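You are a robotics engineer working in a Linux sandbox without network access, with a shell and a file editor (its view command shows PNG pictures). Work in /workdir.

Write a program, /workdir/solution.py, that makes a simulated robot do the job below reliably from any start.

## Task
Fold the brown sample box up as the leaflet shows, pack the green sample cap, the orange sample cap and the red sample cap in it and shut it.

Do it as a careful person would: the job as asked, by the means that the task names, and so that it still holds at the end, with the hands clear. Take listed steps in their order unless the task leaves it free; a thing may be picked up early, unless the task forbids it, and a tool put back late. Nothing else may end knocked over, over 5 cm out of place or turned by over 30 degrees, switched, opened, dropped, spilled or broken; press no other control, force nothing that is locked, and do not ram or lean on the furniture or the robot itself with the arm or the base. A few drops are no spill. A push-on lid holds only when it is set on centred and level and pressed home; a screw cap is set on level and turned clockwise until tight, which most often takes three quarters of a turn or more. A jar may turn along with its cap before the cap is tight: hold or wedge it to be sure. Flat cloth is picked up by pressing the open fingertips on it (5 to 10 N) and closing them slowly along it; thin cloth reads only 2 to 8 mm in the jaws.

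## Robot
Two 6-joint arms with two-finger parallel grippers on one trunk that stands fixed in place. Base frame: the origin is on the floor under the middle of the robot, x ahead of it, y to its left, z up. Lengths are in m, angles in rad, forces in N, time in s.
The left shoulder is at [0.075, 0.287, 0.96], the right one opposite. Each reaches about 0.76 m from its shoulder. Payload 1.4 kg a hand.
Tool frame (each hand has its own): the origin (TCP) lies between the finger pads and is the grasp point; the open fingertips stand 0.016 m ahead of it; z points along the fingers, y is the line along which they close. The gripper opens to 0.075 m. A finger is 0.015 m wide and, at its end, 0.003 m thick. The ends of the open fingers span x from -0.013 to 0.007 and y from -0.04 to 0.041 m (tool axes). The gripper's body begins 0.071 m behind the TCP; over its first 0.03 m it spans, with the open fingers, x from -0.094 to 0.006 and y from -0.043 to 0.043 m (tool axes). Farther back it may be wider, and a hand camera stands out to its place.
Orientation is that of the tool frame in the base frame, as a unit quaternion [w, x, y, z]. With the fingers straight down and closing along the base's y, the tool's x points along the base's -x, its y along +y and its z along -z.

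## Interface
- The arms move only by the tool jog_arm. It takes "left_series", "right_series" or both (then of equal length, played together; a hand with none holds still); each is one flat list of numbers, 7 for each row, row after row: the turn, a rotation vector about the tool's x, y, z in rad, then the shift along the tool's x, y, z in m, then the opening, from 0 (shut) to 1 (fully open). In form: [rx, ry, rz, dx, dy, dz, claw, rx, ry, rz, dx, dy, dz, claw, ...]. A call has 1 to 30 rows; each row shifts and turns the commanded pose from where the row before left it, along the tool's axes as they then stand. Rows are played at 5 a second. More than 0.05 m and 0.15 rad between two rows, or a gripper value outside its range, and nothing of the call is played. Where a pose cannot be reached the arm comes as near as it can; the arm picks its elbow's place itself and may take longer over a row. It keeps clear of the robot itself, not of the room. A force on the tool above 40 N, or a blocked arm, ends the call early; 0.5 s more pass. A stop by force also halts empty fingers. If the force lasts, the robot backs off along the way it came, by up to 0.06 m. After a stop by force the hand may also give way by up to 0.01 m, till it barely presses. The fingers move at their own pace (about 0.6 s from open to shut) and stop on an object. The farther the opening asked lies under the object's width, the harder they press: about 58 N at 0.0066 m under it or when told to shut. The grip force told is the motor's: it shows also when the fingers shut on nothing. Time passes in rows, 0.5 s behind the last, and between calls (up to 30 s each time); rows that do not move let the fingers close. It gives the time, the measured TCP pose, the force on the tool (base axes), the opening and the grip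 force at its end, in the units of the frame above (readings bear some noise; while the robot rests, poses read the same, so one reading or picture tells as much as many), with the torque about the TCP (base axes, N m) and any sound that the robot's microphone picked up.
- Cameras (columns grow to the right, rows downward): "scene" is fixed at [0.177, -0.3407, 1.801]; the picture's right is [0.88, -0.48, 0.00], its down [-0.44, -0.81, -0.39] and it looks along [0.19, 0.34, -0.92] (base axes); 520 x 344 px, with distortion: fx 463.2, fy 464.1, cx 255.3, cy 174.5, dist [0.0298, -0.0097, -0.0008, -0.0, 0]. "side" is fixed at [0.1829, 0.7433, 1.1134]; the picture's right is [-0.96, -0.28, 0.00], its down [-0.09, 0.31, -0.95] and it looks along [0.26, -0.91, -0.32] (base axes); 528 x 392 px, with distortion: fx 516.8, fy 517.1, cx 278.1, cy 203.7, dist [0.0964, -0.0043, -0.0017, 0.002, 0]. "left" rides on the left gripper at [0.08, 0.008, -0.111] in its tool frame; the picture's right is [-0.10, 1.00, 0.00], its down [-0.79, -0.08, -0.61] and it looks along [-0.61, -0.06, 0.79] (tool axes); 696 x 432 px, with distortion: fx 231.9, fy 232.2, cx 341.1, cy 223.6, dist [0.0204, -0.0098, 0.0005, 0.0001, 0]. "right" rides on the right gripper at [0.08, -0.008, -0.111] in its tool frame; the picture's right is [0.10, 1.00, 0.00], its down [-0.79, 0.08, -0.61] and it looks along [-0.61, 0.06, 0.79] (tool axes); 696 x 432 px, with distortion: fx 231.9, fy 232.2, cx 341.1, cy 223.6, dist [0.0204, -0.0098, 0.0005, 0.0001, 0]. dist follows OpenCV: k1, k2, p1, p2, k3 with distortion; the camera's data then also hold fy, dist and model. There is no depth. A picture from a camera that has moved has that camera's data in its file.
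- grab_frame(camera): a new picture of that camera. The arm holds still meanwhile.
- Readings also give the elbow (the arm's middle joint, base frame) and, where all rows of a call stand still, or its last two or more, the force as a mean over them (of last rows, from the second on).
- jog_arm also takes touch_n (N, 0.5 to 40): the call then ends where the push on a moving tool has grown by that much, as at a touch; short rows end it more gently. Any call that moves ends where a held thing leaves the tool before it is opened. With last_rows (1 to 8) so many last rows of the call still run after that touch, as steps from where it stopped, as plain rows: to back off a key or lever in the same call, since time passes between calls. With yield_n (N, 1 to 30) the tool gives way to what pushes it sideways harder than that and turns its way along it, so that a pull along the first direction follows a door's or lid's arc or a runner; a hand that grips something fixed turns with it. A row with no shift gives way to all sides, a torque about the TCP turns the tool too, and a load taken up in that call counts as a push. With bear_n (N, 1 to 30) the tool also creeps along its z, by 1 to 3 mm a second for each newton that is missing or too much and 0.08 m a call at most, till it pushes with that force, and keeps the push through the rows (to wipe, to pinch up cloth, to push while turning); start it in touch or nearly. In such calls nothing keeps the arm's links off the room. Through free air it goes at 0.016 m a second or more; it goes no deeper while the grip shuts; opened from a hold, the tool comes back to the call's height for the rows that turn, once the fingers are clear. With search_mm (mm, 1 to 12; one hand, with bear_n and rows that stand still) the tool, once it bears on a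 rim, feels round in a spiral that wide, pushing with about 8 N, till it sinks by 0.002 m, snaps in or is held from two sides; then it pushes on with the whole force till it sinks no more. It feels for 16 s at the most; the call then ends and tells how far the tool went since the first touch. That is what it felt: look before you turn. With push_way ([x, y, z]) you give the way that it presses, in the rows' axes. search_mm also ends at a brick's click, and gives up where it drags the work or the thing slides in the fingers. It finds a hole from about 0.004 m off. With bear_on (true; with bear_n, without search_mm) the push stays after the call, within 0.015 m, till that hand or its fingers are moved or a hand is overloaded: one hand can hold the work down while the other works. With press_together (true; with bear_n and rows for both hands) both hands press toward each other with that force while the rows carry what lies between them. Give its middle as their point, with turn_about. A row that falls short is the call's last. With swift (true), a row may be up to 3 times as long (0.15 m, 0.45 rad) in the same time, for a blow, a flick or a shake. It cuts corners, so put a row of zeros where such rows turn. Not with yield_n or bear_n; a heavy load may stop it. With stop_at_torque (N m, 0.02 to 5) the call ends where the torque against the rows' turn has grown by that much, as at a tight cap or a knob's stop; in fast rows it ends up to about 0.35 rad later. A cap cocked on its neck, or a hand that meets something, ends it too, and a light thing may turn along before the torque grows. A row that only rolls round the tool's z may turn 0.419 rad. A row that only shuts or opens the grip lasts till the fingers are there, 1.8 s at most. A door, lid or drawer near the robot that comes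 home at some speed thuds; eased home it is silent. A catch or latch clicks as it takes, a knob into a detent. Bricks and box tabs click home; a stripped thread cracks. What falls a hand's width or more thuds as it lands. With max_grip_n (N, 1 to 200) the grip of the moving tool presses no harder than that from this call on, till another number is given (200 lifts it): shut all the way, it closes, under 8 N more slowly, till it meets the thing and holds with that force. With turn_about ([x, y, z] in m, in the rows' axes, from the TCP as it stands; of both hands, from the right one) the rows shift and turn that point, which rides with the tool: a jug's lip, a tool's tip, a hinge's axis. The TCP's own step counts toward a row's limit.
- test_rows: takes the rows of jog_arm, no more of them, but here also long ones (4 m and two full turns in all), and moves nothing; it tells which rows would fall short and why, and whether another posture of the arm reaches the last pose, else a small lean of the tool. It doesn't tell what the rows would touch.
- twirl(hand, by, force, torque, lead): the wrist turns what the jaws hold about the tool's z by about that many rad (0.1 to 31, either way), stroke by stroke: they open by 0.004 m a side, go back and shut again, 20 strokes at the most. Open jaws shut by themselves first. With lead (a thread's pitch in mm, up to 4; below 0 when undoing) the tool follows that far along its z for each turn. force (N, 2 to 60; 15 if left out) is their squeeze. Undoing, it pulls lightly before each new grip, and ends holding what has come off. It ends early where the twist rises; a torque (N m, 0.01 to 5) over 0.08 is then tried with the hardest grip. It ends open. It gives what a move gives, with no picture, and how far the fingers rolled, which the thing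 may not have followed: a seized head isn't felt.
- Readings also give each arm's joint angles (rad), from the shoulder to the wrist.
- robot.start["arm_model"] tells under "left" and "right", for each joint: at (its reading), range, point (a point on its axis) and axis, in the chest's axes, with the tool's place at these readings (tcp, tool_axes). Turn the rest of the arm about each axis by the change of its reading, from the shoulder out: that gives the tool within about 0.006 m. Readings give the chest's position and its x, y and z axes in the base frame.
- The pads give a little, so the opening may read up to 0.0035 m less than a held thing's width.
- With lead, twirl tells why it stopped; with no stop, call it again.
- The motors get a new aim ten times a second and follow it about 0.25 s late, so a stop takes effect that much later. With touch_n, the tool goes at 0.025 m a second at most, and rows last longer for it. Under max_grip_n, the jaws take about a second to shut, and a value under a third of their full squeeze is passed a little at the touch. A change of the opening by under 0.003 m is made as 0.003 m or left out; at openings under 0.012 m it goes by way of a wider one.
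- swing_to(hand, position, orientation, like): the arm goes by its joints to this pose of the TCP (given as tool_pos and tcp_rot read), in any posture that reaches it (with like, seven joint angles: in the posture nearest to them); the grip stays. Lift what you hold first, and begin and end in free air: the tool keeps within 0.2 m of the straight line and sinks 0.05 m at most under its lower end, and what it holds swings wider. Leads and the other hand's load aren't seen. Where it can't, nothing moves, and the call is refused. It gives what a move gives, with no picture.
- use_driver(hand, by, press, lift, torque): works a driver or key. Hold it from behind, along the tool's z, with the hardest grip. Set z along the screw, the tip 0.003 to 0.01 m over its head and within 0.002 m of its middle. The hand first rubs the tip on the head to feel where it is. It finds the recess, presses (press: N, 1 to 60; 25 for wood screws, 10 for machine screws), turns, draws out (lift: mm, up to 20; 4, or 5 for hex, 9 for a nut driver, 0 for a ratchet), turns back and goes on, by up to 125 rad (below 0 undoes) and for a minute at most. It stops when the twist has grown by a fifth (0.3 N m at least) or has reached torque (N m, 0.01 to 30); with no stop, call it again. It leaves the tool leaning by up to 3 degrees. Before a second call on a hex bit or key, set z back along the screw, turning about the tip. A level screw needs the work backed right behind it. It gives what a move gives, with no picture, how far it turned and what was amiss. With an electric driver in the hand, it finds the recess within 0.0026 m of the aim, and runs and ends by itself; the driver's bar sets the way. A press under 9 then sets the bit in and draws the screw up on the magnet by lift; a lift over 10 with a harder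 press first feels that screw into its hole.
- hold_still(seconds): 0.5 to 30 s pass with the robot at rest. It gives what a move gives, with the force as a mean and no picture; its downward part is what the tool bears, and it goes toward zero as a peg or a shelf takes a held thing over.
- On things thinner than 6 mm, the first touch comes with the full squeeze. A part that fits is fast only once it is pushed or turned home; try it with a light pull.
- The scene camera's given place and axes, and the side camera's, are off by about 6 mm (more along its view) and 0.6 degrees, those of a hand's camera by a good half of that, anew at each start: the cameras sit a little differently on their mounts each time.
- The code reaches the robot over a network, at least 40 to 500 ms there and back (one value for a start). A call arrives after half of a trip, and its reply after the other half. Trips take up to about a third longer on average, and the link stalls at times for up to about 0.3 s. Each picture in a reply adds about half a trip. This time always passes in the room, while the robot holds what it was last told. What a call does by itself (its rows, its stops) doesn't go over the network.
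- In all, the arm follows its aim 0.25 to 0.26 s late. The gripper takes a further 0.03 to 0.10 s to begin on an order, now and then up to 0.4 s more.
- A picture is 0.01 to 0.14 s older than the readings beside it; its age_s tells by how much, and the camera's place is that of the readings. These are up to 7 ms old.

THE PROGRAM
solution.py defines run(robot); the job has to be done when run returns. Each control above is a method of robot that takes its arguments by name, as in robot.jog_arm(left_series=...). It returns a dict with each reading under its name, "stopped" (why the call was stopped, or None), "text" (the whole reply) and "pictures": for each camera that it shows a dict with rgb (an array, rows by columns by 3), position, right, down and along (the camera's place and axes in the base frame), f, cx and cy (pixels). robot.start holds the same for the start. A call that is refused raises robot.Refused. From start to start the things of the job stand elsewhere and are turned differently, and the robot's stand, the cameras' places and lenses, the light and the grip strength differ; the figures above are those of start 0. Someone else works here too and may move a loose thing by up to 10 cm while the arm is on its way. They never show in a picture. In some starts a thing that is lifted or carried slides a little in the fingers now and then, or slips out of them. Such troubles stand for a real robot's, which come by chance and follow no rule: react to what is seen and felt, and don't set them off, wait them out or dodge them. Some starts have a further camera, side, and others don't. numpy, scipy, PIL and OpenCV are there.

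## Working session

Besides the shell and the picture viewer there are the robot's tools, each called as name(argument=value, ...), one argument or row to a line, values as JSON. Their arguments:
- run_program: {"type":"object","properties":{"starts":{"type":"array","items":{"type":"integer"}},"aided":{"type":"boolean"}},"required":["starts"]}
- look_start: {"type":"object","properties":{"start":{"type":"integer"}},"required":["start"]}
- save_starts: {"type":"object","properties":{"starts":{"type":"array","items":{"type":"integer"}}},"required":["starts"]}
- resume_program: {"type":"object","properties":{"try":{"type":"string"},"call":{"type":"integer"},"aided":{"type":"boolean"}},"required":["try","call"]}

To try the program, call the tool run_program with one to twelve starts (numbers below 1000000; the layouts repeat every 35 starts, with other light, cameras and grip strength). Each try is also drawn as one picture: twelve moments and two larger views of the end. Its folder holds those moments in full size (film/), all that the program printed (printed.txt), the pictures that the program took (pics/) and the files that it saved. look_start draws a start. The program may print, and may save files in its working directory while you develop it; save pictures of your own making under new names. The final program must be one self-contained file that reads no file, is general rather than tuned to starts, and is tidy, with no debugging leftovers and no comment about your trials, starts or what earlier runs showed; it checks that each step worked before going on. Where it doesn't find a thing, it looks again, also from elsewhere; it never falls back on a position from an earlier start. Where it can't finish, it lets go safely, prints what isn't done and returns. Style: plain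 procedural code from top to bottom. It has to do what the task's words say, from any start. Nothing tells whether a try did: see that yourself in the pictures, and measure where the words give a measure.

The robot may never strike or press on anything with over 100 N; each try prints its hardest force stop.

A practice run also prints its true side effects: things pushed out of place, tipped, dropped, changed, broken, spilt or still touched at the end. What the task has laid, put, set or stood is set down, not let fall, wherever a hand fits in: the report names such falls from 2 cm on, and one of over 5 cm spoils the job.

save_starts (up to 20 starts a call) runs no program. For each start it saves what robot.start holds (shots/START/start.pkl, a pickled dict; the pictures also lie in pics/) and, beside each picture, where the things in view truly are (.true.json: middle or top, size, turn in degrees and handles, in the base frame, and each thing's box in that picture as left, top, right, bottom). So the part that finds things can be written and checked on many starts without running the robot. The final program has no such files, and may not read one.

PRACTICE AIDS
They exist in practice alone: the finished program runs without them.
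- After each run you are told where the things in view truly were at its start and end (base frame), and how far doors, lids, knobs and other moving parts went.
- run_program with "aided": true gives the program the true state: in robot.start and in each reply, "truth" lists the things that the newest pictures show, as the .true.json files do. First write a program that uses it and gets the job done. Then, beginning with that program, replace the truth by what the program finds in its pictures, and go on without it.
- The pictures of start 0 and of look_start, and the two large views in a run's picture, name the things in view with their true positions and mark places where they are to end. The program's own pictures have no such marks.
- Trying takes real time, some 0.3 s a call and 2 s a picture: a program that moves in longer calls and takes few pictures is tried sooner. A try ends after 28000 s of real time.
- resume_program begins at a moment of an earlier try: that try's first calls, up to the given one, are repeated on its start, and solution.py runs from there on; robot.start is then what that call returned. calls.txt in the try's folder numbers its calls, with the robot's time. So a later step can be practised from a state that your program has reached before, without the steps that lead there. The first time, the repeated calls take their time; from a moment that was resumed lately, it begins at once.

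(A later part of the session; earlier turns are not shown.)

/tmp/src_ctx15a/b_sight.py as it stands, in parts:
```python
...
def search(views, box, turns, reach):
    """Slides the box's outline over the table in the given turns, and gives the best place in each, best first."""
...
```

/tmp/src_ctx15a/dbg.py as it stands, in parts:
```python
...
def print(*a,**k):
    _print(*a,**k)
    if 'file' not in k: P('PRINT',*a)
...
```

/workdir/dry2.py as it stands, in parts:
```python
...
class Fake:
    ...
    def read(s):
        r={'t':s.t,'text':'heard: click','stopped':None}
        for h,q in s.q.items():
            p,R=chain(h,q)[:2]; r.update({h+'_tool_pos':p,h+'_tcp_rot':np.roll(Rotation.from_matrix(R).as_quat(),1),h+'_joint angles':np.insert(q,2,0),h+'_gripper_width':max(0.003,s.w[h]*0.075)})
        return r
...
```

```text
truly, at the end (base frame, m): brown sample box middle [0.414, -0.052, 0.741], turned 7.0 degrees; sample cap middle [0.358, -0.07, 0.756], turned -95.0 degrees; brown sample box inside top [0.414, -0.05, 0.743], turned 7.0 degrees; sample cap middle [0.41, -0.03, 0.756], turned -167.0 degrees; sample cap middle [0.47, -0.055, 0.756], turned 32.0 degrees; brown sample box left front ear middle [0.346, -0.124, 0.762], turned to 89.5 degrees (shut 90.0, open 0.0); brown sample box wall top middle [0.422, -0.115, 0.783], turned to 90.6 degrees (shut 90.0, open 0.0); brown sample box front wall middle [0.422, -0.118, 0.762], turned to 89.3 degrees (shut 90.0, open 0.0); brown sample box inner wall middle [0.421, -0.111, 0.762], turned to 88.4 degrees (shut 90.0, open 0.0); brown sample box left side middle [0.313, -0.064, 0.762], turned to 90.0 degrees (shut 90.0, open 0.0); brown sample box lid flap middle [0.421, -0.106, 0.76], turned to 83.5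 degrees (shut 90.0, open 0.0); brown sample box left lid wing middle [0.317, -0.058, 0.764], turned to 89.5 degrees (shut 90.0, open 0.0); brown sample box left back ear middle [0.329, 0.002, 0.762], turned to 89.3 degrees (shut 90.0, open 0.0); brown sample box back wall middle [0.406, 0.015, 0.762], turned to 87.1 degrees (shut 90.0, open 0.0); brown sample box lid middle [0.413, -0.045, 0.779], turned to 95.9 degrees (shut 90.0, open 0.0); brown sample box right front ear middle [0.497, -0.106, 0.762], turned to 89.5 degrees (shut 90.0, open 0.0)
truly, parts that move: brown sample box left front ear turns from 90 (shut) to 0 (open) degrees: -0 at the start, -31.2 to 146.9 on the way, 89.5 at the end; brown sample box left side turns from 90 (shut) to 0 (open) degrees: 0 at the start, 0 to 149 on the way, 90 at the end; brown sample box wall top turns from 90 (shut) to 0 (open) degrees: -0 at the start, -0.1 to 98.6 on the way, 90.6 at the end; brown sample box inner wall turns from 90 (shut) to 0 (open) degrees: 0 at the start, -3.6 to 106.7 on the way, 88.4 at the end; brown sample box front wall turns from 90 (shut) to 0 (open) degrees: -0 at the start, -0.1 to 90.7 on the way, 89.3 at the end; brown sample box left back ear turns from 90 (shut) to 0 (open) degrees: 0 at the start, -31.8 to 145.4 on the way, 89.3 at the end; brown sample box back wall turns from 90 (shut) to 0 (open) degrees: -0 at the start, -0.7 to 90.7 on the way, 87.1 at the end; brown sample box right front ear turns from 90 (shut) to 0 (open) degrees: -0 at the start, -31.9 to 143.9 on the way, 89.5 at the end
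The box is folded, packed and shut.

start 90: the program ran to its end; ended at 1182 s after 623 calls; force stops 0; side effects: none; picture: runs/068_start90/film.png
truly, at the start (base frame, m): brown sample box middle [0.435, -0.051, 0.741], turned 120.0 degrees; sample cap middle [0.5, 0.202, 0.753], turned 120.0 degrees; brown sample box inside top [0.434, -0.052, 0.743], turned 120.0 degrees; sample cap middle [0.601, -0.26, 0.753], turned 109.0 degrees; sample cap middle [0.436, -0.303, 0.753], turned -11.0 degrees; brown sample box left lid wing middle [0.342, -0.234, 0.741], turned to 0.0 degrees (shut 90.0, open 0.0); brown sample box right side middle [0.375, 0.055, 0.741], turned to 0.0 degrees (shut 90.0, open 0.0); brown sample box left back ear middle [0.421, -0.2, 0.741], turned to 0.0 degrees (shut 90.0, open 0.0); brown sample box lid middle [0.288, -0.135, 0.741], turned to -0.0 degrees (shut 90.0, open 0.0); brown sample box right back ear middle [0.3, 0.012, 0.741], turned to 0.0 degrees (shut 90.0, open 0.0); brown sample box lid flap middle [0.221, -0.174, 0.741], turned to -0.0 degrees (shut 90.0, open 0.0); brown sample box back wall middle [0.36, -0.095, 0.741], turned to -0.0 degrees (shut 90.0, open 0.0); brown sample box right front ear middle [0.452, 0.099, 0.741], turned to 0.0 degrees (shut 90.0, open 0.0); brown sample box left side middle [0.496, -0.157, 0.741], turned to 0.0 degrees (shut 90.0, open 0.0); brown sample box right lid wing middle [0.231, -0.039, 0.741], turned to 0.0 degrees (shut 90.0, open 0.0); brown sample box front wall middle [0.511, -0.008, 0.741], turned to -0.0 degrees (shut 90.0, open 0.0)
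truly, at the end (base frame, m): brown sample box middle [0.415, -0.063, 0.741], turned 6.0 degrees; sample cap middle [0.357, -0.08, 0.756], turned 128.0 degrees; brown sample box inside top [0.414, -0.061, 0.743], turned 6.0 degrees; sample cap middle [0.415, -0.035, 0.756], turned 117.0 degrees; sample cap middle [0.47, -0.068, 0.756], turned -4.0 degrees; brown sample box left front ear middle [0.346, -0.134, 0.762], turned to 89.5 degrees (shut 90.0, open 0.0); brown sample box wall top middle [0.422, -0.126, 0.783], turned to 89.9 degrees (shut 90.0, open 0.0); brown sample box front wall middle [0.422, -0.129, 0.762], turned to 89.3 degrees (shut 90.0, open 0.0); brown sample box inner wall middle [0.421, -0.122, 0.762], turned to 89.1 degrees (shut 90.0, open 0.0); brown sample box left side middle [0.314, -0.074, 0.762], turned to 89.7 degrees (shut 90.0, open 0.0); brown sample box lid flap middle [0.421, -0.118, 0.76], turned to 83.8 degrees (shut 90.0, open 0.0); brown sample box left lid wing middle [0.317, -0.069, 0.764], turned to 89.7 degrees (shut 90.0, open 0.0); brown sample box left back ear middle [0.33, -0.009, 0.762], turned to 89.3 degrees (shut 90.0, open 0.0); brown sample box lid middle [0.414, -0.056, 0.779], turned to 95.6 degrees (shut 90.0, open 0.0); brown sample box back wall middle [0.407, 0.004, 0.762], turned to 87.4 degrees (shut 90.0, open 0.0); brown sample box right front ear middle [0.497, -0.117, 0.762], turned to 89.5 degrees (shut 90.0, open 0.0)
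truly, parts that move: brown sample box left lid wing turns from 90 (shut) to 0 (open) degrees: 0 at the start, -0.7 to 151.5 on the way, 89.7 at the end; brown sample box right side turns from 90 (shut) to 0 (open) degrees: 0 at the start, 0 to 148.7 on the way, 90 at the end; brown sample box left back ear turns from 90 (shut) to 0 (open) degrees: 0 at the start, -29.3 to 145.3 on the way, 89.3 at the end; brown sample box lid turns from 90 (shut) to 0 (open) degrees: -0 at the start, -0.7 to 95.6 on the way, 95.6 at the end; brown sample box right back ear turns from 90 (shut) to 0 (open) degrees: 0 at the start, -30.5 to 146.4 on the way, 89.3 at the end; brown sample box lid flap turns from 90 (shut) to 0 (open) degrees: -0 at the start, -4.5 to 112.9 on the way, 83.8 at the end; brown sample box back wall turns from 90 (shut) to 0 (open) degrees: -0 at the start, -0.7 to 90.7 on the way, 87.4 at the end; brown sample box right front ear turns from 90 (shut) to 0 (open) degrees: 0 at the start, -29.9 to 145.8 on the way, 89.5 at the end
The box is folded, packed and shut.
```

```bash
cd /workdir
n=$(grep -n "step shutting" runs/068_start101/out.txt | cut -d: -f1); sed -n "$((n-2)),$((n+75))p" runs/068_start101/out.txt | sed -E 's/(RS|LS)(89|90|91) //g; s/(LFE|RFE)(89|90) //g; s/WT8[0-9] //; s/IW9[0-9] //' | cut -c1-190
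```

```text
SURVEY 0.411 -0.051 98.0 RS92 LFE86(90) RFE85(90) LBE87 RBE88 FW89 WT89(94) IW91(85) BW38 LF53 LW91 RW90 box[-1 -1 0.3]
## state 621 t1255 real2436 survey
## state 621 t1255 real2436 step shutting the lid
come:3           t1258 r[-68 -2 115] e[-6 -2 -4] w0 F[-0 4 0] l[364 89 178] e[-3 -2 8] w0 F[-0 -2 0] RBE87 WT94 IW85 LF55 box[-1 -1 0.3]
hover:3          t1260 r[-65 1 52] e[-2 1 -4] w0 F[1 -0 2] RBE87 WT94 IW85 LF55 box[-1 -1 0.3]
hover:4          t1261 r[-62 1 57] e[0 1 1] w0 F[-0 -4 -2] RBE87 WT94 IW85 LF55 box[-1 -1 0.3]
press:3          t1264 r[-63 0 44] e[-1 0 -0] w0 F[-0 -1 16] RBE87 WT94 IW85 LF55 box[-1 -1 0.3]
hold_front_wall:2 t1265 r[-62 1 44] e[1 1 -0] w0 F[-1 1 17] RBE87 WT94 IW85 LF55 box[-1 -1 0.3]
come:3           t1268 l[244 4 130] e[4 4 -7] w0 F[-1 -0 2] RBE87 WT94 IW85 LF55 box[-1 -1 0.3]
get_behind:3     t1271 l[186 5 54] e[1 5 -3] w0 F[1 -1 2] RBE87 WT94 IW85 LF55 box[-1 -1 0.3]
push_lid_upright:1 t1274 l[66 6 103] e[0 6 -5] w0 F[3 4 0] LBE89 RBE87 WT94 IW85 BW88 lid5 LF55 box[-1 -1 0.5]
lower_lid:7      t1276 l[70 2 102] e[4 2 -7] w72 F[1 -1 2] LBE89 WT94 IW85 BW87 lid6 LF55 box[-1 -1 0.5]
lower_lid:8      t1277 l[53 6 101] e[3 6 -5] w72 F[4 5 3] LBE90 RBE90 WT94 IW85 BW91 lid13 LF55 box[-1 -1 0.5] z2 tilt1
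lower_lid:8      t1279 l[35 4 99] e[-0 4 -2] w71 F[5 5 3] LBE90 RBE90 WT94 IW85 BW91 lid30 LF55 box[-1 -1 0.5] z2 tilt2
lower_lid:8      t1280 l[24 4 90] e[1 4 -1] w71 F[5 5 3] LBE90 RBE90 WT94 IW85 BW91 lid43 LF55 box[-1 -1 0.0] z3 tilt2
lower_lid:8      t1281 l[11 1 82] e[-1 1 2] w72 F[6 6 2] LBE90 RBE90 WT94 IW85 BW91 lid56 LF55 box[-2 -1 0.0] z1 tilt1
lower_lid:13     t1284 l[69 -1 29] e[-1 -1 -3] w72 F[5 3 6] LBE90 RBE90 WT94 IW85 BW91 lid65 LF55 box[-2 -1 0.0]
tuck_flap:2      t1287 r[-110 -7 128] e[-0 -7 3] w0 F[0 0 -1] LBE90 RBE90 WT94 IW85 BW91 lid68 box[-2 -1 -0.0]
tuck_flap:3      t1289 r[-63 -0 109] e[0 -0 7] w38 F[1 -2 1] LBE90 RBE90 WT94 IW85 BW91 lid69 box[-2 -1 0.0]
tuck_flap:4      t1290 r[-63 0 102] e[0 0 1] w38 F[-1 1 1] LBE90 RBE90 WT94 IW85 BW91 lid69 box[-2 -1 0.0]
tuck_flap:6      t1294 l[65 3 28] e[-2 3 -4] w72 F[8 2 1] r[-58 -1 69] e[-5 -1 1] w38 F[-6 0 4] LBE89 WT94 IW85 BW85 lid81 LF70 box[-6 0 0.0]
tuck_flap:10     t1295 l[65 3 28] e[-2 3 -4] w72 F[8 3 2] r[-57 -1 67] e[-6 -1 4] w38 F[-6 -1 8] LBE89 WT94 IW85 BW85 lid82 LF68 box[-6 0 0.0]
tuck_flap:10     t1296 l[65 2 28] e[-2 2 -4] w72 F[9 3 1] r[-57 -1 67] e[-6 -1 3] w38 F[-7 -1 10] LBE89 WT94 IW85 BW85 lid82 LF68 box[-6 0 0.0]
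tuck_flap:11     t1298 r[-56 -0 65] e[-3 -0 19] w38 F[-12 1 19] LBE89 WT94 IW85 BW85 lid82 LF68 box[-6 -0 0.5]
tuck_flap:10     t1300 l[66 2 28] e[-1 2 -4] w72 F[8 2 2] r[-56 0 66] e[-7 0 4] w39 F[-10 5 4] LBE89 WT94 IW85 BW85 lid82 LF68 box[-5 -0 0.5]
tuck_flap:10     t1302 l[67 3 27] e[0 3 -4] w72 F[8 3 1] r[-55 -1 67] e[-6 -1 4] w39 F[-10 5 4] LBE89 WT94 IW85 BW85 lid82 LF68 box[-5 -1 0.9]
tuck_flap:11     t1304 r[-55 -2 65] e[-4 -2 19] w38 F[-12 2 20] LBE89 WT94 IW85 BW85 lid82 LF67 box[-4 -1 0.9]
tuck_flap:10     t1306 l[71 3 27] e[4 3 -4] w72 F[8 3 1] r[-51 -5 67] e[-5 -5 4] w39 F[-10 5 4] LBE89 WT94 IW85 BW85 lid82 LF67 box[-0 -3 2.7]
tuck_flap:10     t1307 l[71 3 27] e[4 3 -4] w72 F[8 3 -1] r[-51 -5 67] e[-5 -5 5] w39 F[-9 5 4] LBE89 WT94 IW85 BW85 lid82 LF67 box[-0 -3 2.7]
tuck_flap:11     t1309 r[-51 -6 64] e[-3 -6 18] w38 F[-10 2 19] LBE89 WT94 IW85 BW85 lid82 LF67 box[-0 -3 3.1]
tuck_flap:10     t1311 l[71 3 27] e[4 3 -4] w72 F[8 2 -0] r[-52 -5 67] e[-8 -5 4] w38 F[-10 4 6] LBE89 WT94 IW85 BW85 lid82 LF67 box[-0 -3 3.1]
tuck_flap:10     t1312 l[71 3 27] e[4 3 -4] w73 F[8 2 -2] r[-52 -5 67] e[-8 -5 4] w39 F[-10 5 5] LBE89 WT94 IW85 BW85 lid82 LF67 box[-0 -3 3.1]
tuck_flap:11     t1315 r[-51 -6 64] e[-5 -6 18] w38 F[-11 1 20] LBE89 WT94 IW85 BW85 lid82 LF66 box[-0 -3 3.1]
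tuck_flap:10     t1317 l[71 3 27] e[4 3 -4] w73 F[8 2 -1] r[-50 -5 66] e[-9 -5 3] w39 F[-10 5 6] LBE89 WT94 IW85 BW85 lid82 LF66 box[-0 -3 3.1]
tuck_flap:10     t1318 l[71 3 27] e[4 3 -4] w73 F[8 2 -2] r[-50 -5 67] e[-8 -5 4] w39 F[-10 5 5] LBE89 WT94 IW85 BW85 lid82 LF66 box[-0 -3 3.1]
tuck_flap:11     t1320 r[-54 -6 52] e[-11 -6 5] w38 F[-9 -1 14] LBE89 WT94 IW85 BW86 lid89 LF35 box[1 -3 3.1]
PRINT shut the lid: the flap doesn't get past the front wall
back_off:11      t1322 l[81 3 25] e[10 0 -3] w75 F[1 -2 2] LBE89 WT94 IW85 BW86 lid89 LF35 box[10 -4 4.3]
leave:2          t1323 l[100 2 64] e[7 -1 3] w75 F[-2 -2 -2] LBE89 WT94 IW85 BW86 lid89 LF36 box[35 -2 3.3] z10 tilt8
rise:6           t1324 l[92 -5 138] e[-1 -8 8] w75 F[-1 0 -2] LBE89 WT94 IW85 BW86 lid87 LF44 LW88 box[38 0 3.3]
back_off:11      t1326 r[-19 -3 55] e[6 1 5] w58 F[-0 2 2] LBE89 WT94 IW85 BW86 lid86 LF45 LW88 box[38 0 3.3]
leave:2          t1327 r[-43 2 80] e[4 -2 -2] w58 F[1 -4 -1] LBE89 WT94 IW85 BW86 lid67 LF51 LW88 box[22 1 3.3]
rise:6           t1328 r[-43 -4 130] e[4 -8 -0] w58 F[0 1 -2] LBE89 WT94 IW85 BW56 lid55 LF51 LW88 box[9 1 4.0]
rise:6           t1329 l[93 -2 165] e[0 -5 8] w75 F[-0 0 -1] LBE89 WT94 IW85 BW56 lid52 LF51 LW88 box[9 1 4.0]
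rise:6           t1330 r[-44 -0 154] e[3 -4 -3] w58 F[0 1 -2] LBE89 WT94 IW85 BW52 lid52 LF51 LW88 box[9 1 3.9]
survey:13        t1333 l[184 29 194] e[-1 1 7] w0 F[-2 -4 1] r[-114 72 185] e[-3 1 -2] w0 F[-0 -4 1] WT94 IW85 BW52 lid52 LF51 LW88 box[9 1 3.9]
  measure v104 hits450 share0.90 1.3s RS92 LFE86(90) RFE85(90) LBE87 RBE88 FW89 WT89(94) IW91(85) BW53 lid51 LF56(51) LW91 RW90
SURVEY 0.408 -0.040 102.2 RS92 LFE86(90) RFE85(90) LBE87 RBE88 FW89 WT89(94) IW91(85) BW53 lid51 LF56(51) LW91 RW90 box[-2 -0 -0.2]
## state 665 t1333 real2684 survey
come:3           t1337 r[-65 -1 120] e[-3 -1 1] w0 F[1 6 0] l[360 62 178] e[-2 -1 8] w0 F[-1 -3 1] WT94 IW85 LF51 LW88 box[-2 -0 -0.2]
hover:3          t1339 r[-62 -3 58] e[0 -3 2] w0 F[1 -1 2] WT94 IW85 LF51 LW88 box[-2 -0 -0.2]
hover:4          t1340 r[-62 1 54] e[0 1 -2] w0 F[0 -2 1] WT94 IW85 LF51 LW88 box[-2 -0 -0.2]
press:3          t1343 r[-63 -0 43] e[-1 -0 -1] w0 F[1 0 17] WT94 IW85 LF51 LW88 box[-2 -0 -0.2]
hold_front_wall:2 t1344 r[-61 -0 43] e[2 -0 -1] w0 F[-2 -1 17] WT94 IW85 LF51 LW88 box[-2 -0 -0.2]
come:3           t1347 l[148 6 94] e[3 6 -6] w72 F[2 -0 2] WT94 IW85 LF51 LW88 box[-2 -0 -0.2]
get_behind:3     t1350 l[92 8 17] e[2 8 -4] w72 F[2 2 3] WT94 IW85 BW66 lid57 LF51 LW88 box[-2 -0 -0.2]
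lower_lid:11     t1351 l[84 -0 32] e[-0 -0 6] w72 F[0 1 -2] WT94 IW85 BW65 lid57 LF51 LW88 box[-2 -0 -0.2]
lower_lid:11     t1352 l[81 0 30] e[1 0 2] w72 F[2 1 -2] WT94 IW85 BW68 lid56 LF51 LW88 box[-2 -0 -0.2]
lower_lid:11     t1354 l[76 0 30] e[1 0 -1] w72 F[1 1 -3] WT94 IW85 BW76 lid55 LF51 LW88 box[-2 -0 -0.2]
lower_lid:11     t1355 l[71 -0 31] e[1 -0 -1] w72 F[2 1 -3] LBE89 WT94 IW85 BW84 lid55 LF51 LW88 box[-2 -0 -0.2]
lower_lid:11     t1356 l[69 -1 31] e[-0 -1 -0] w72 F[4 3 -1] LBE90 WT94 IW85 BW89 lid57 LF51 LW88 box[-2 -0 -0.2]
lower_lid:13     t1358 l[70 -0 29] e[0 -0 -3] w72 F[7 3 6] LBE90 RBE90 WT94 IW85 BW91 lid63 LF49 LW88 box[-2 -0 -0.2]
tuck_flap:2      t1361 r[-113 -5 121] e[-3 -5 -4] w0 F[-1 1 -1] LBE89 WT94 IW85 BW86 lid77 LF47 LW88 box[-3 1 -0.0]
tuck_flap:3      t1363 r[-65 -2 104] e[-2 -2 3] w38 F[0 -1 1] LBE89 WT94 IW85 BW86 lid78 LF47 LW88 box[-3 1 0.1]
tuck_flap:4      t1364 r[-64 4 100] e[-1 4 -2] w38 F[-1 4 0] LBE89 WT94 IW85 BW86 lid78 LF47 LW88 box[-3 1 0.1]
tuck_flap:6      t1367 l[57 8 26] e[-10 8 -5] w72 F[5 2 -0] r[-35 3 72] e[18 3 4] w38 F[-2 -1 5] LBE89 WT94 IW85 BW85 lid80 LF47 LW88 box[-16 4 0.7]
tuck_flap:10     t1369 l[57 8 25] e[-9 8 -6] w72 F[5 2 -1] r[-34 3 70] e[17 3 7] w38 F[-2 0 5] LBE89 WT94 IW85 BW85 lid81 LF47 LW88 box[-16 4 0.8]
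tuck_flap:10     t1370 l[57 8 25] e[-9 8 -7] w72 F[3 3 -2] r[-33 3 69] e[18 3 6] w38 F[-1 0 6] LBE89 WT94 IW85 BW85 lid81 LF47 LW88 box[-16 4 0.8]
tuck_flap:11     t1372 r[-41 2 55] e[12 2 9] w38 F[0 0 7] LBE90 RBE90 WT94 IW85 BW91 lid85 LF39 LW88 box[-16 3 0.7]
tuck_flap:10     t1374 l[57 2 27] e[-9 2 -4] w72 F[1 2 -3] r[-43 -2 59] e[5 -2 -4] w38 F[-1 1 0] LBE90 WT94 IW85 BW90 lid83 LF47 LW88 box[-18 0 1.1]
tuck_flap:10     t1376 l[57 -2 30] e[-9 -2 -1] w72 F[0 1 -2] r[-46 -1 60] e[3 -1 -3] w38 F[-0 2 -1] LBE90 WT94 IW85 BW90 lid83 LF47 LW88 box[-21 2 1.1]
tuck_flap:11     t1378 r[-46 1 54] e[4 1 8] w38 F[-0 -0 6] LBE90 WT94 IW85 BW90 lid86 LF35 LW88 box[-21 2 1.1]
tuck_flap:10     t1380 l[60 -1 32] e[-7 -1 0] w72 F[-1 -1 -3] r[-46 1 59] e[1 1 -4] w38 F[-0 1 -1] LBE90 WT94 IW85 BW90 lid84 LF47 LW88 box[-21 2 0.7]
tuck_flap:10     t1381 l[62 -0 31] e[-4 -0 -0] w72 F[-1 -1 -2] r[-45 1 60] e[1 1 -2] w38 F[-1 1 -2] LBE90 WT94 IW85 BW90 lid83 LF47 LW88 box[-21 2 0.7]
tuck_flap:11     t1383 r[-47 2 55] e[2 2 9] w38 F[-0 -1 5] LBE90 WT94 IW85 BW89 lid86 LF35 LW88 box[-21 2 0.7]
tuck_flap:10     t1385 l[64 0 31] e[-2 0 -1] w72 F[-2 -2 -2] r[-45 1 60] e[-1 1 -3] w38 F[-0 0 -2] LBE89 WT94 IW85 BW88 lid85 LF47 LW88 box[-21 2 0.7]
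tuck_flap:10     t1386 l[66 0 31] e[-1 0 -0] w72 F[-1 -1 -2] r[-45 1 61] e[-1 1 -2] w38 F[-0 1 -2] LBE89 WT94 IW85 BW88 lid85 LF47 LW88 box[-21 2 0.7]
tuck_flap:11     t1388 r[-43 2 56] e[3 2 9] w38 F[-1 -2 6] LBE89 WT94 IW85 BW86 lid89 LF35 LW88 box[-21 2 0.7]
```

```bash
cd /workdir; cat > t.py <<'E'
import glob,re
for f in sorted(glob.glob('runs/06[5-8]*/out.txt')):
    L=open(f).read().split('\n'); s=f[5:-8]
    for i,l in enumerate(L):
        if l.startswith('lower_lid:13'):
            g=lambda l,k:(re.search(r' '+k+r'(-?\d+)',l) or [0,'-'])[1]
            a,b,c,d=L[i],L[i+1],L[i+3],L[i+4]
            print(s,re.search(r'l\[.*?\] e\[.*?\] w\d+ F\[.*?\]',a)[0],re.search(r'box\[.*?\]',a)[0],'lid',g(a,'lid'),g(b,'lid'),g(c,'lid'),'BW',g(c,'BW'),'LF',g(c,'LF'),'->',re.search(r'r\[.*?\] e\[.*?\]',d)[0],'lid',g(d,'lid'),'LF',g(d,'LF'),re.search(r'box\[.*?\]',d)[0])
E
python3 t.py; sed -n "/step shutting/,\$p" runs/068_start101/out.txt | sed -n '76,130p' | sed -E 's/(RS|LS)(89|90|91) //g; s/(LFE|RFE)(89|90) //g; s/WT[89][0-9] //; s/IW[89][0-9] //' | grep -v "^tuck_flap:10" | cut -c1-170 | head -42
```

```text
065_start19 l[68 -1 32] e[-1 -1 1] w72 F[4 2 5] box[-0 1 0.3] lid 61 62 62 BW 91 LF - -> r[-53 3 65] e[-1 3 -3] lid 70 LF 108 box[-4 2 0.3]
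065_start23 l[69 1 32] e[-1 1 0] w72 F[5 3 5] box[-2 -2 0.3] lid 62 62 63 BW 91 LF - -> r[-56 2 65] e[-3 2 -3] lid 72 LF 101 box[-6 -1 0.2]
065_start64 l[69 -0 30] e[-1 -0 -1] w72 F[5 3 5] box[-0 0 -0.2] lid 64 64 65 BW 91 LF 55 -> r[-54 -0 67] e[-2 -0 -1] lid 72 LF 100 box[-4 1 -0.2]
067_start36 l[69 0 30] e[-1 0 -2] w72 F[5 3 5] box[5 -1 -0.7] lid 64 64 65 BW 91 LF - -> r[-55 -0 66] e[-3 -0 -2] lid 73 LF 98 box[1 -1 -0.7]
067_start38 l[67 1 30] e[-3 1 -1] w72 F[5 3 4] box[-0 1 0.2] lid 63 65 66 BW 91 LF 57 -> r[-59 1 64] e[-6 1 -4] lid 75 LF 94 box[-5 2 -0.2]
067_start46 l[68 -1 30] e[-1 -1 -2] w72 F[5 3 5] box[5 1 -0.1] lid 64 65 66 BW 91 LF - -> r[-57 4 64] e[-5 4 -4] lid 75 LF 97 box[0 1 0.4]
067_start47 l[69 -2 29] e[-0 -2 -2] w72 F[5 3 5] box[0 -1 -0.2] lid 65 66 74 BW 89 LF 95 -> r[-58 1 59] e[-7 1 -4] lid 77 LF 96 box[-5 -1 -0.5]
067_start51 l[69 -1 29] e[-0 -1 -2] w72 F[8 3 7] box[-0 -2 -0.3] lid 64 67 68 BW 91 LF 52 -> r[-61 -0 68] e[-8 -0 -0] lid 80 LF 73 box[-9 -1 -0.3]
067_start63 l[68 -0 33] e[-2 -0 1] w72 F[4 3 4] box[2 3 -0.1] lid 61 61 62 BW 91 LF 58 -> r[-54 2 64] e[-1 2 -4] lid 71 LF 108 box[-1 4 0.4]
067_start67 l[69 -5 34] e[-1 -5 2] w72 F[6 4 5] box[1 -0 0.0] lid 61 62 62 BW 91 LF - -> r[-54 2 65] e[-2 2 -3] lid 71 LF 104 box[-4 1 0.1]
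067_start72 l[69 -1 29] e[-0 -1 -3] w72 F[4 3 5] box[1 1 0.1] lid 64 65 66 BW 91 LF - -> r[-55 3 68] e[-2 3 -0] lid 71 LF 106 box[-6 0 0.1]
067_start77 l[69 -2 31] e[-1 -2 -0] w72 F[5 3 5] box[1 2 0.4] lid 62 63 63 BW 91 LF - -> r[-55 2 67] e[-3 2 -1] lid 72 LF 104 box[-5 2 -0.4]
067_start78 l[70 -3 30] e[0 -3 -2] w72 F[6 3 6] box[-1 -3 -0.1] lid 63 67 67 BW 91 LF 54 -> r[-57 3 66] e[-4 3 -2] lid 78 LF 83 box[-4 -4 -0.1]
068_start100 l[69 1 29] e[-0 1 -2] w72 F[4 3 5] box[0 -1 0.2] lid 63 64 64 BW 91 LF - -> r[-57 4 64] e[-4 4 -4] lid 73 LF 100 box[-5 -1 0.1]
068_start101 l[69 -1 29] e[-1 -1 -3] w72 F[5 3 6] box[-2 -1 0.0] lid 65 68 69 BW 91 LF - -> r[-58 -1 69] e[-5 -1 1] lid 81 LF 70 box[-6 0 0.0]
068_start101 l[70 -0 29] e[0 -0 -3] w72 F[7 3 6] box[-2 -0 -0.2] lid 63 77 78 BW 86 LF 47 -> r[-35 3 72] e[18 3 4] lid 80 LF 47 box[-16 4 0.7]
068_start101 l[56 2 41] e[-13 2 9] w72 F[6 2 9] box[-8 -1 -0.3] lid 129 129 129 BW 27 LF 60 -> r[-44 7 68] e[9 7 -0] lid 129 LF 60 box[-12 -2 -0.3]
068_start104 l[68 -1 32] e[-1 -1 1] w72 F[5 3 5] box[2 0 -0.4] lid 62 63 64 BW 91 LF - -> r[-56 4 66] e[-4 4 -2] lid 73 LF 101 box[-3 1 0.1]
068_start76 l[68 -1 33] e[-1 -1 2] w72 F[4 3 5] box[-1 0 -0.1] lid 60 61 62 BW 91 LF - -> r[-52 1 68] e[1 1 -0] lid 68 LF 111 box[-4 -1 -0.2]
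068_start80 l[68 0 29] e[-2 0 -2] w72 F[4 3 5] box[-3 -2 -0.3] lid 64 65 65 BW 91 LF - -> r[-57 2 65] e[-4 2 -3] lid 76 LF 92 box[-6 -1 0.1]
068_start83 l[71 1 30] e[1 1 -2] w72 F[5 3 5] box[1 -1 0.0] lid 64 65 65 BW 91 LF - -> r[-57 -1 70] e[-4 -1 2] lid 72 LF 97 box[-6 -0 0.5]
068_start85 l[68 -3 35] e[-2 -3 4] w72 F[4 3 3] box[-2 1 0.6] lid 60 60 60 BW 91 LF 55 -> r[-56 0 67] e[-3 0 -1] lid 70 LF 103 box[-6 0 0.6]
068_start88 l[68 -3 29] e[-2 -3 -3] w72 F[5 4 5] box[-0 1 0.2] lid 64 66 67 BW 91 LF - -> r[-59 1 68] e[-6 1 -0] lid 76 LF 80 box[-5 1 0.2]
068_start90 l[67 -2 32] e[-2 -2 1] w72 F[4 3 5] box[-1 1 -0.1] lid 61 62 63 BW 91 LF - -> r[-53 1 65] e[0 1 -3] lid 70 LF 108 box[-3 1 -0.2]
068_start91 l[67 -3 34] e[-2 -3 2] w72 F[5 3 4] box[-1 -0 0.0] lid 61 61 69 BW 90 LF 106 -> r[-53 5 62] e[-2 5 -1] lid 71 LF 111 box[-4 -0 0.4]
068_start94 l[69 -2 32] e[-1 -2 0] w72 F[5 3 5] box[1 -1 0.5] lid 63 64 65 BW 91 LF 57 -> r[-56 0 65] e[-3 0 -3] lid 74 LF 99 box[-4 -0 0.5]
068_start96 l[67 -2 30] e[-2 -2 -2] w72 F[5 3 4] box[2 2 0.1] lid 63 64 64 BW 91 LF - -> r[-57 3 65] e[-4 3 -3] lid 74 LF 99 box[-1 3 0.0]
tuck_flap:11     t1388 r[-43 2 56] e[3 2 9] w38 F[-1 -2 6] LBE89 BW86 lid89 LF35 LW88 box[-21 2 0.7]
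tuck_flap:11     t1394 r[-42 1 58] e[2 1 11] w38 F[-0 -1 5] LBE89 BW86 lid88 LF39 LW88 box[-21 2 0.7]
PRINT shut the lid: the flap doesn't get past the front wall
back_off:11      t1395 l[67 1 31] e[1 1 0] w75 F[0 -0 0] LBE89 BW86 lid88 LF39 LW88 box[-21 2 0.7]
leave:2          t1396 l[83 -5 76] e[-6 -6 12] w75 F[-2 -3 -0] LBE89 BW86 lid88 LF39 LW88 box[-21 2 0.7]
rise:6           t1398 l[84 -3 138] e[-5 -3 8] w75 F[0 1 -2] LBE89 BW86 lid88 LF39 LW88 box[-21 2 0.7]
back_off:11      t1399 r[-38 2 59] e[4 1 2] w58 F[-0 2 2] LBE89 BW91 lid86 LF32 LW88 box[-21 2 0.7]
leave:2          t1400 r[-56 10 87] e[5 1 -4] w58 F[1 1 -1] LBE89 BW84 lid75 LF47 LW88 box[-50 10 -1.1]
rise:6           t1401 r[-57 5 130] e[4 -4 -0] w58 F[1 1 -2] BW71 lid62 LF47 LW88 box[-77 6 -0.6]
rise:6           t1403 l[85 -2 192] e[-4 -3 6] w75 F[0 1 -2] BW70 lid62 LF47 LW88 box[-80 7 -0.6]
rise:6           t1404 r[-57 5 185] e[4 -4 -1] w58 F[1 -0 -2] lid53 LF47 LW88 box[-82 8 -0.7]
survey:13        t1406 l[186 18 224] e[-2 1 8] w0 F[-3 -3 2] r[-110 82 210] e[-4 2 -6] w0 F[0 -4 1] lid53 LF47 LW88 box[-82 8 -0.5]
  measure v106 hits443 share0.79 1.3s RS92 LFE86(90) RFE85(90) LBE87 RBE88 FW89 WT89(94) IW91(85) BW52 lid53 LF56(47) LW91 RW90
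SURVEY 0.416 -0.121 101.7 RS92 LFE86(90) RFE85(90) LBE87 RBE88 FW89 WT89(94) IW91(85) BW52 lid53 LF56(47) LW91 RW90 box[-1 -1 -0.0]
## state 708 t1406 real2951 survey
come:3           t1412 r[0 94 87] e[0 -8 5] w30 F[-1 -1 4] l[440 51 177] e[-2 -6 7] w0 F[-1 -4 1] BW36 lid65 LF86 LW88 box[26 10 8.1] z2 tilt1
hover:3          t1414 r[2 94 61] e[2 -8 9] w30 F[-1 0 8] BW7 lid97 LF91 LW88 box[27 10 8.8] z1 tilt1
hover:4          t1415 r[3 94 56] e[3 -8 4] w30 F[-1 -1 11] LBE90 BW-0 lid103 LF91 LW88 box[27 10 8.8]
take:3           t1417 r[14 104 43] e[14 2 21] w30 F[-6 2 28] BW0 lid101 LF104 LW88 box[27 10 9.0] z7 tilt3
take:4           t1419 r[17 105 42] e[17 3 20] w0 F[-6 3 29] BW0 lid103 LF102 LW88 box[35 4 9.2]
PRINT bring the box into place: the right hand isn't holding the card
back_off:11      t1420 r[22 96 48] e[5 -8 6] w20 F[-0 2 5] BW0 lid102 LF104 LW88 box[35 4 9.3] z6 tilt3
leave:2          t1421 r[18 98 80] e[5 -5 -1] w20 F[1 1 -1] BW18 lid62 LF62 LW88 box[39 9 10.0]
rise:6           t1422 r[17 97 129] e[4 -7 -1] w20 F[0 -0 -1] BW18 lid58 LF60 LW88 box[39 9 10.0]
rise:6           t1424 r[16 99 183] e[3 -4 -1] w20 F[-0 -0 -2] BW18 lid58 LF60 LW88 box[39 9 10.0]
survey:13        t1428 l[213 20 207] e[-5 8 -8] w0 F[4 4 -2] r[-74 72 213] e[2 -1 -2] w0 F[0 0 -2] RBE87 BW18 lid58 LF60 LW88 box[39 9 10.0]
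  measure v108 hits174 share0.35 0.4s RS92 LFE86(90) RFE85(90) LBE87 RBE88 FW89 WT89(94) IW91(85) BW52(18) lid53(58) LF56(60) LW91 RW90
  measure v108 hits25 share0.10 0.9s RS92 LFE86(90) RFE85(90) LBE87 RBE88 FW89 WT89(94) IW91(85) BW52(18) lid53(58) LF56(60) LW91 RW90
survey:13        t1432 l[212 17 247] e[-7 5 -7] w0 F[4 4 -3] r[-74 73 253] e[2 -0 -2] w0 F[0 4 -3] RBE87 BW18 lid58 LF60 LW88 box[39 9 10.0]
  measure v110 hits197 share0.39 0.4s RS92 LFE86(90) RFE85(90) LBE87 RBE88 FW89 WT89(94) IW91(85) BW50(18) lid52(58) LF56(60) LW91 RW90
  measure v110 hits101 share0.31 1.0s RS92 LFE86(90) RFE85(90) LBE87 RBE88 FW89 WT89(94) IW91(85) BW52(18) lid53(58) LF56(60) LW91 RW90
PRINT shut the lid: the box can't be made out in the pictures
survey:13        t1436 l[212 11 222] e[-6 -1 8] w0 F[-4 -4 1] r[-75 82 203] e[0 9 -12] w0 F[1 -4 1] RBE87 BW18 lid58 LF60 LW88 box[39 9 10.0]
  measure v112 hits411 share0.87 1.4s RS92 LFE86(90) RFE85(90) LBE87 RBE88 FW89 WT89(94) IW91(85) BW24(18) lid50(58) LF84(60) LW91 RW90
SURVEY 0.398 -0.084 111.3 RS92 LFE86(90) RFE85(90) LBE87 RBE88 FW89 WT89(94) IW91(85) BW24(18) lid50(58) LF84(60) LW91 RW90 box[-2 -1 0.3]
## state 726 t1436 real3040 survey
come:3           t1440 r[-64 3 110] e[-2 3 -9] w0 F[3 5 0] l[401 -25 177] e[-4 -4 7] w0 F[-1 -3 0] RBE87 BW18 lid58 LF60 LW88 RW89 box[-2 -1 0.3]
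hover:3          t1442 r[-57 17 45] e[5 17 -11] w0 F[0 -0 3] RBE87 BW18 lid57 LF60 LW88 RW89 box[-2 -1 0.3]
hover:4          t1444 r[-64 -6 54] e[-2 -6 -2] w0 F[1 1 -2] RBE87 BW18 lid57 LF60 LW88 RW89 box[-2 -1 0.3]
press:3          t1446 r[-66 1 43] e[-3 1 -1] w0 F[-0 -1 19] RBE87 BW18 lid57 LF60 LW88 RW89 box[-2 -1 0.3]
hold_front_wall:2 t1448 r[-63 -0 44] e[-1 -0 -0] w0 F[-3 -3 18] RBE87 BW18 lid57 LF60 LW88 RW89 box[-2 -1 0.3]
come:3           t1450 l[161 7 74] e[9 7 -12] w72 F[0 -2 3] RBE87 lid59 LF60 LW88 RW89 box[-2 -1 0.3]
```

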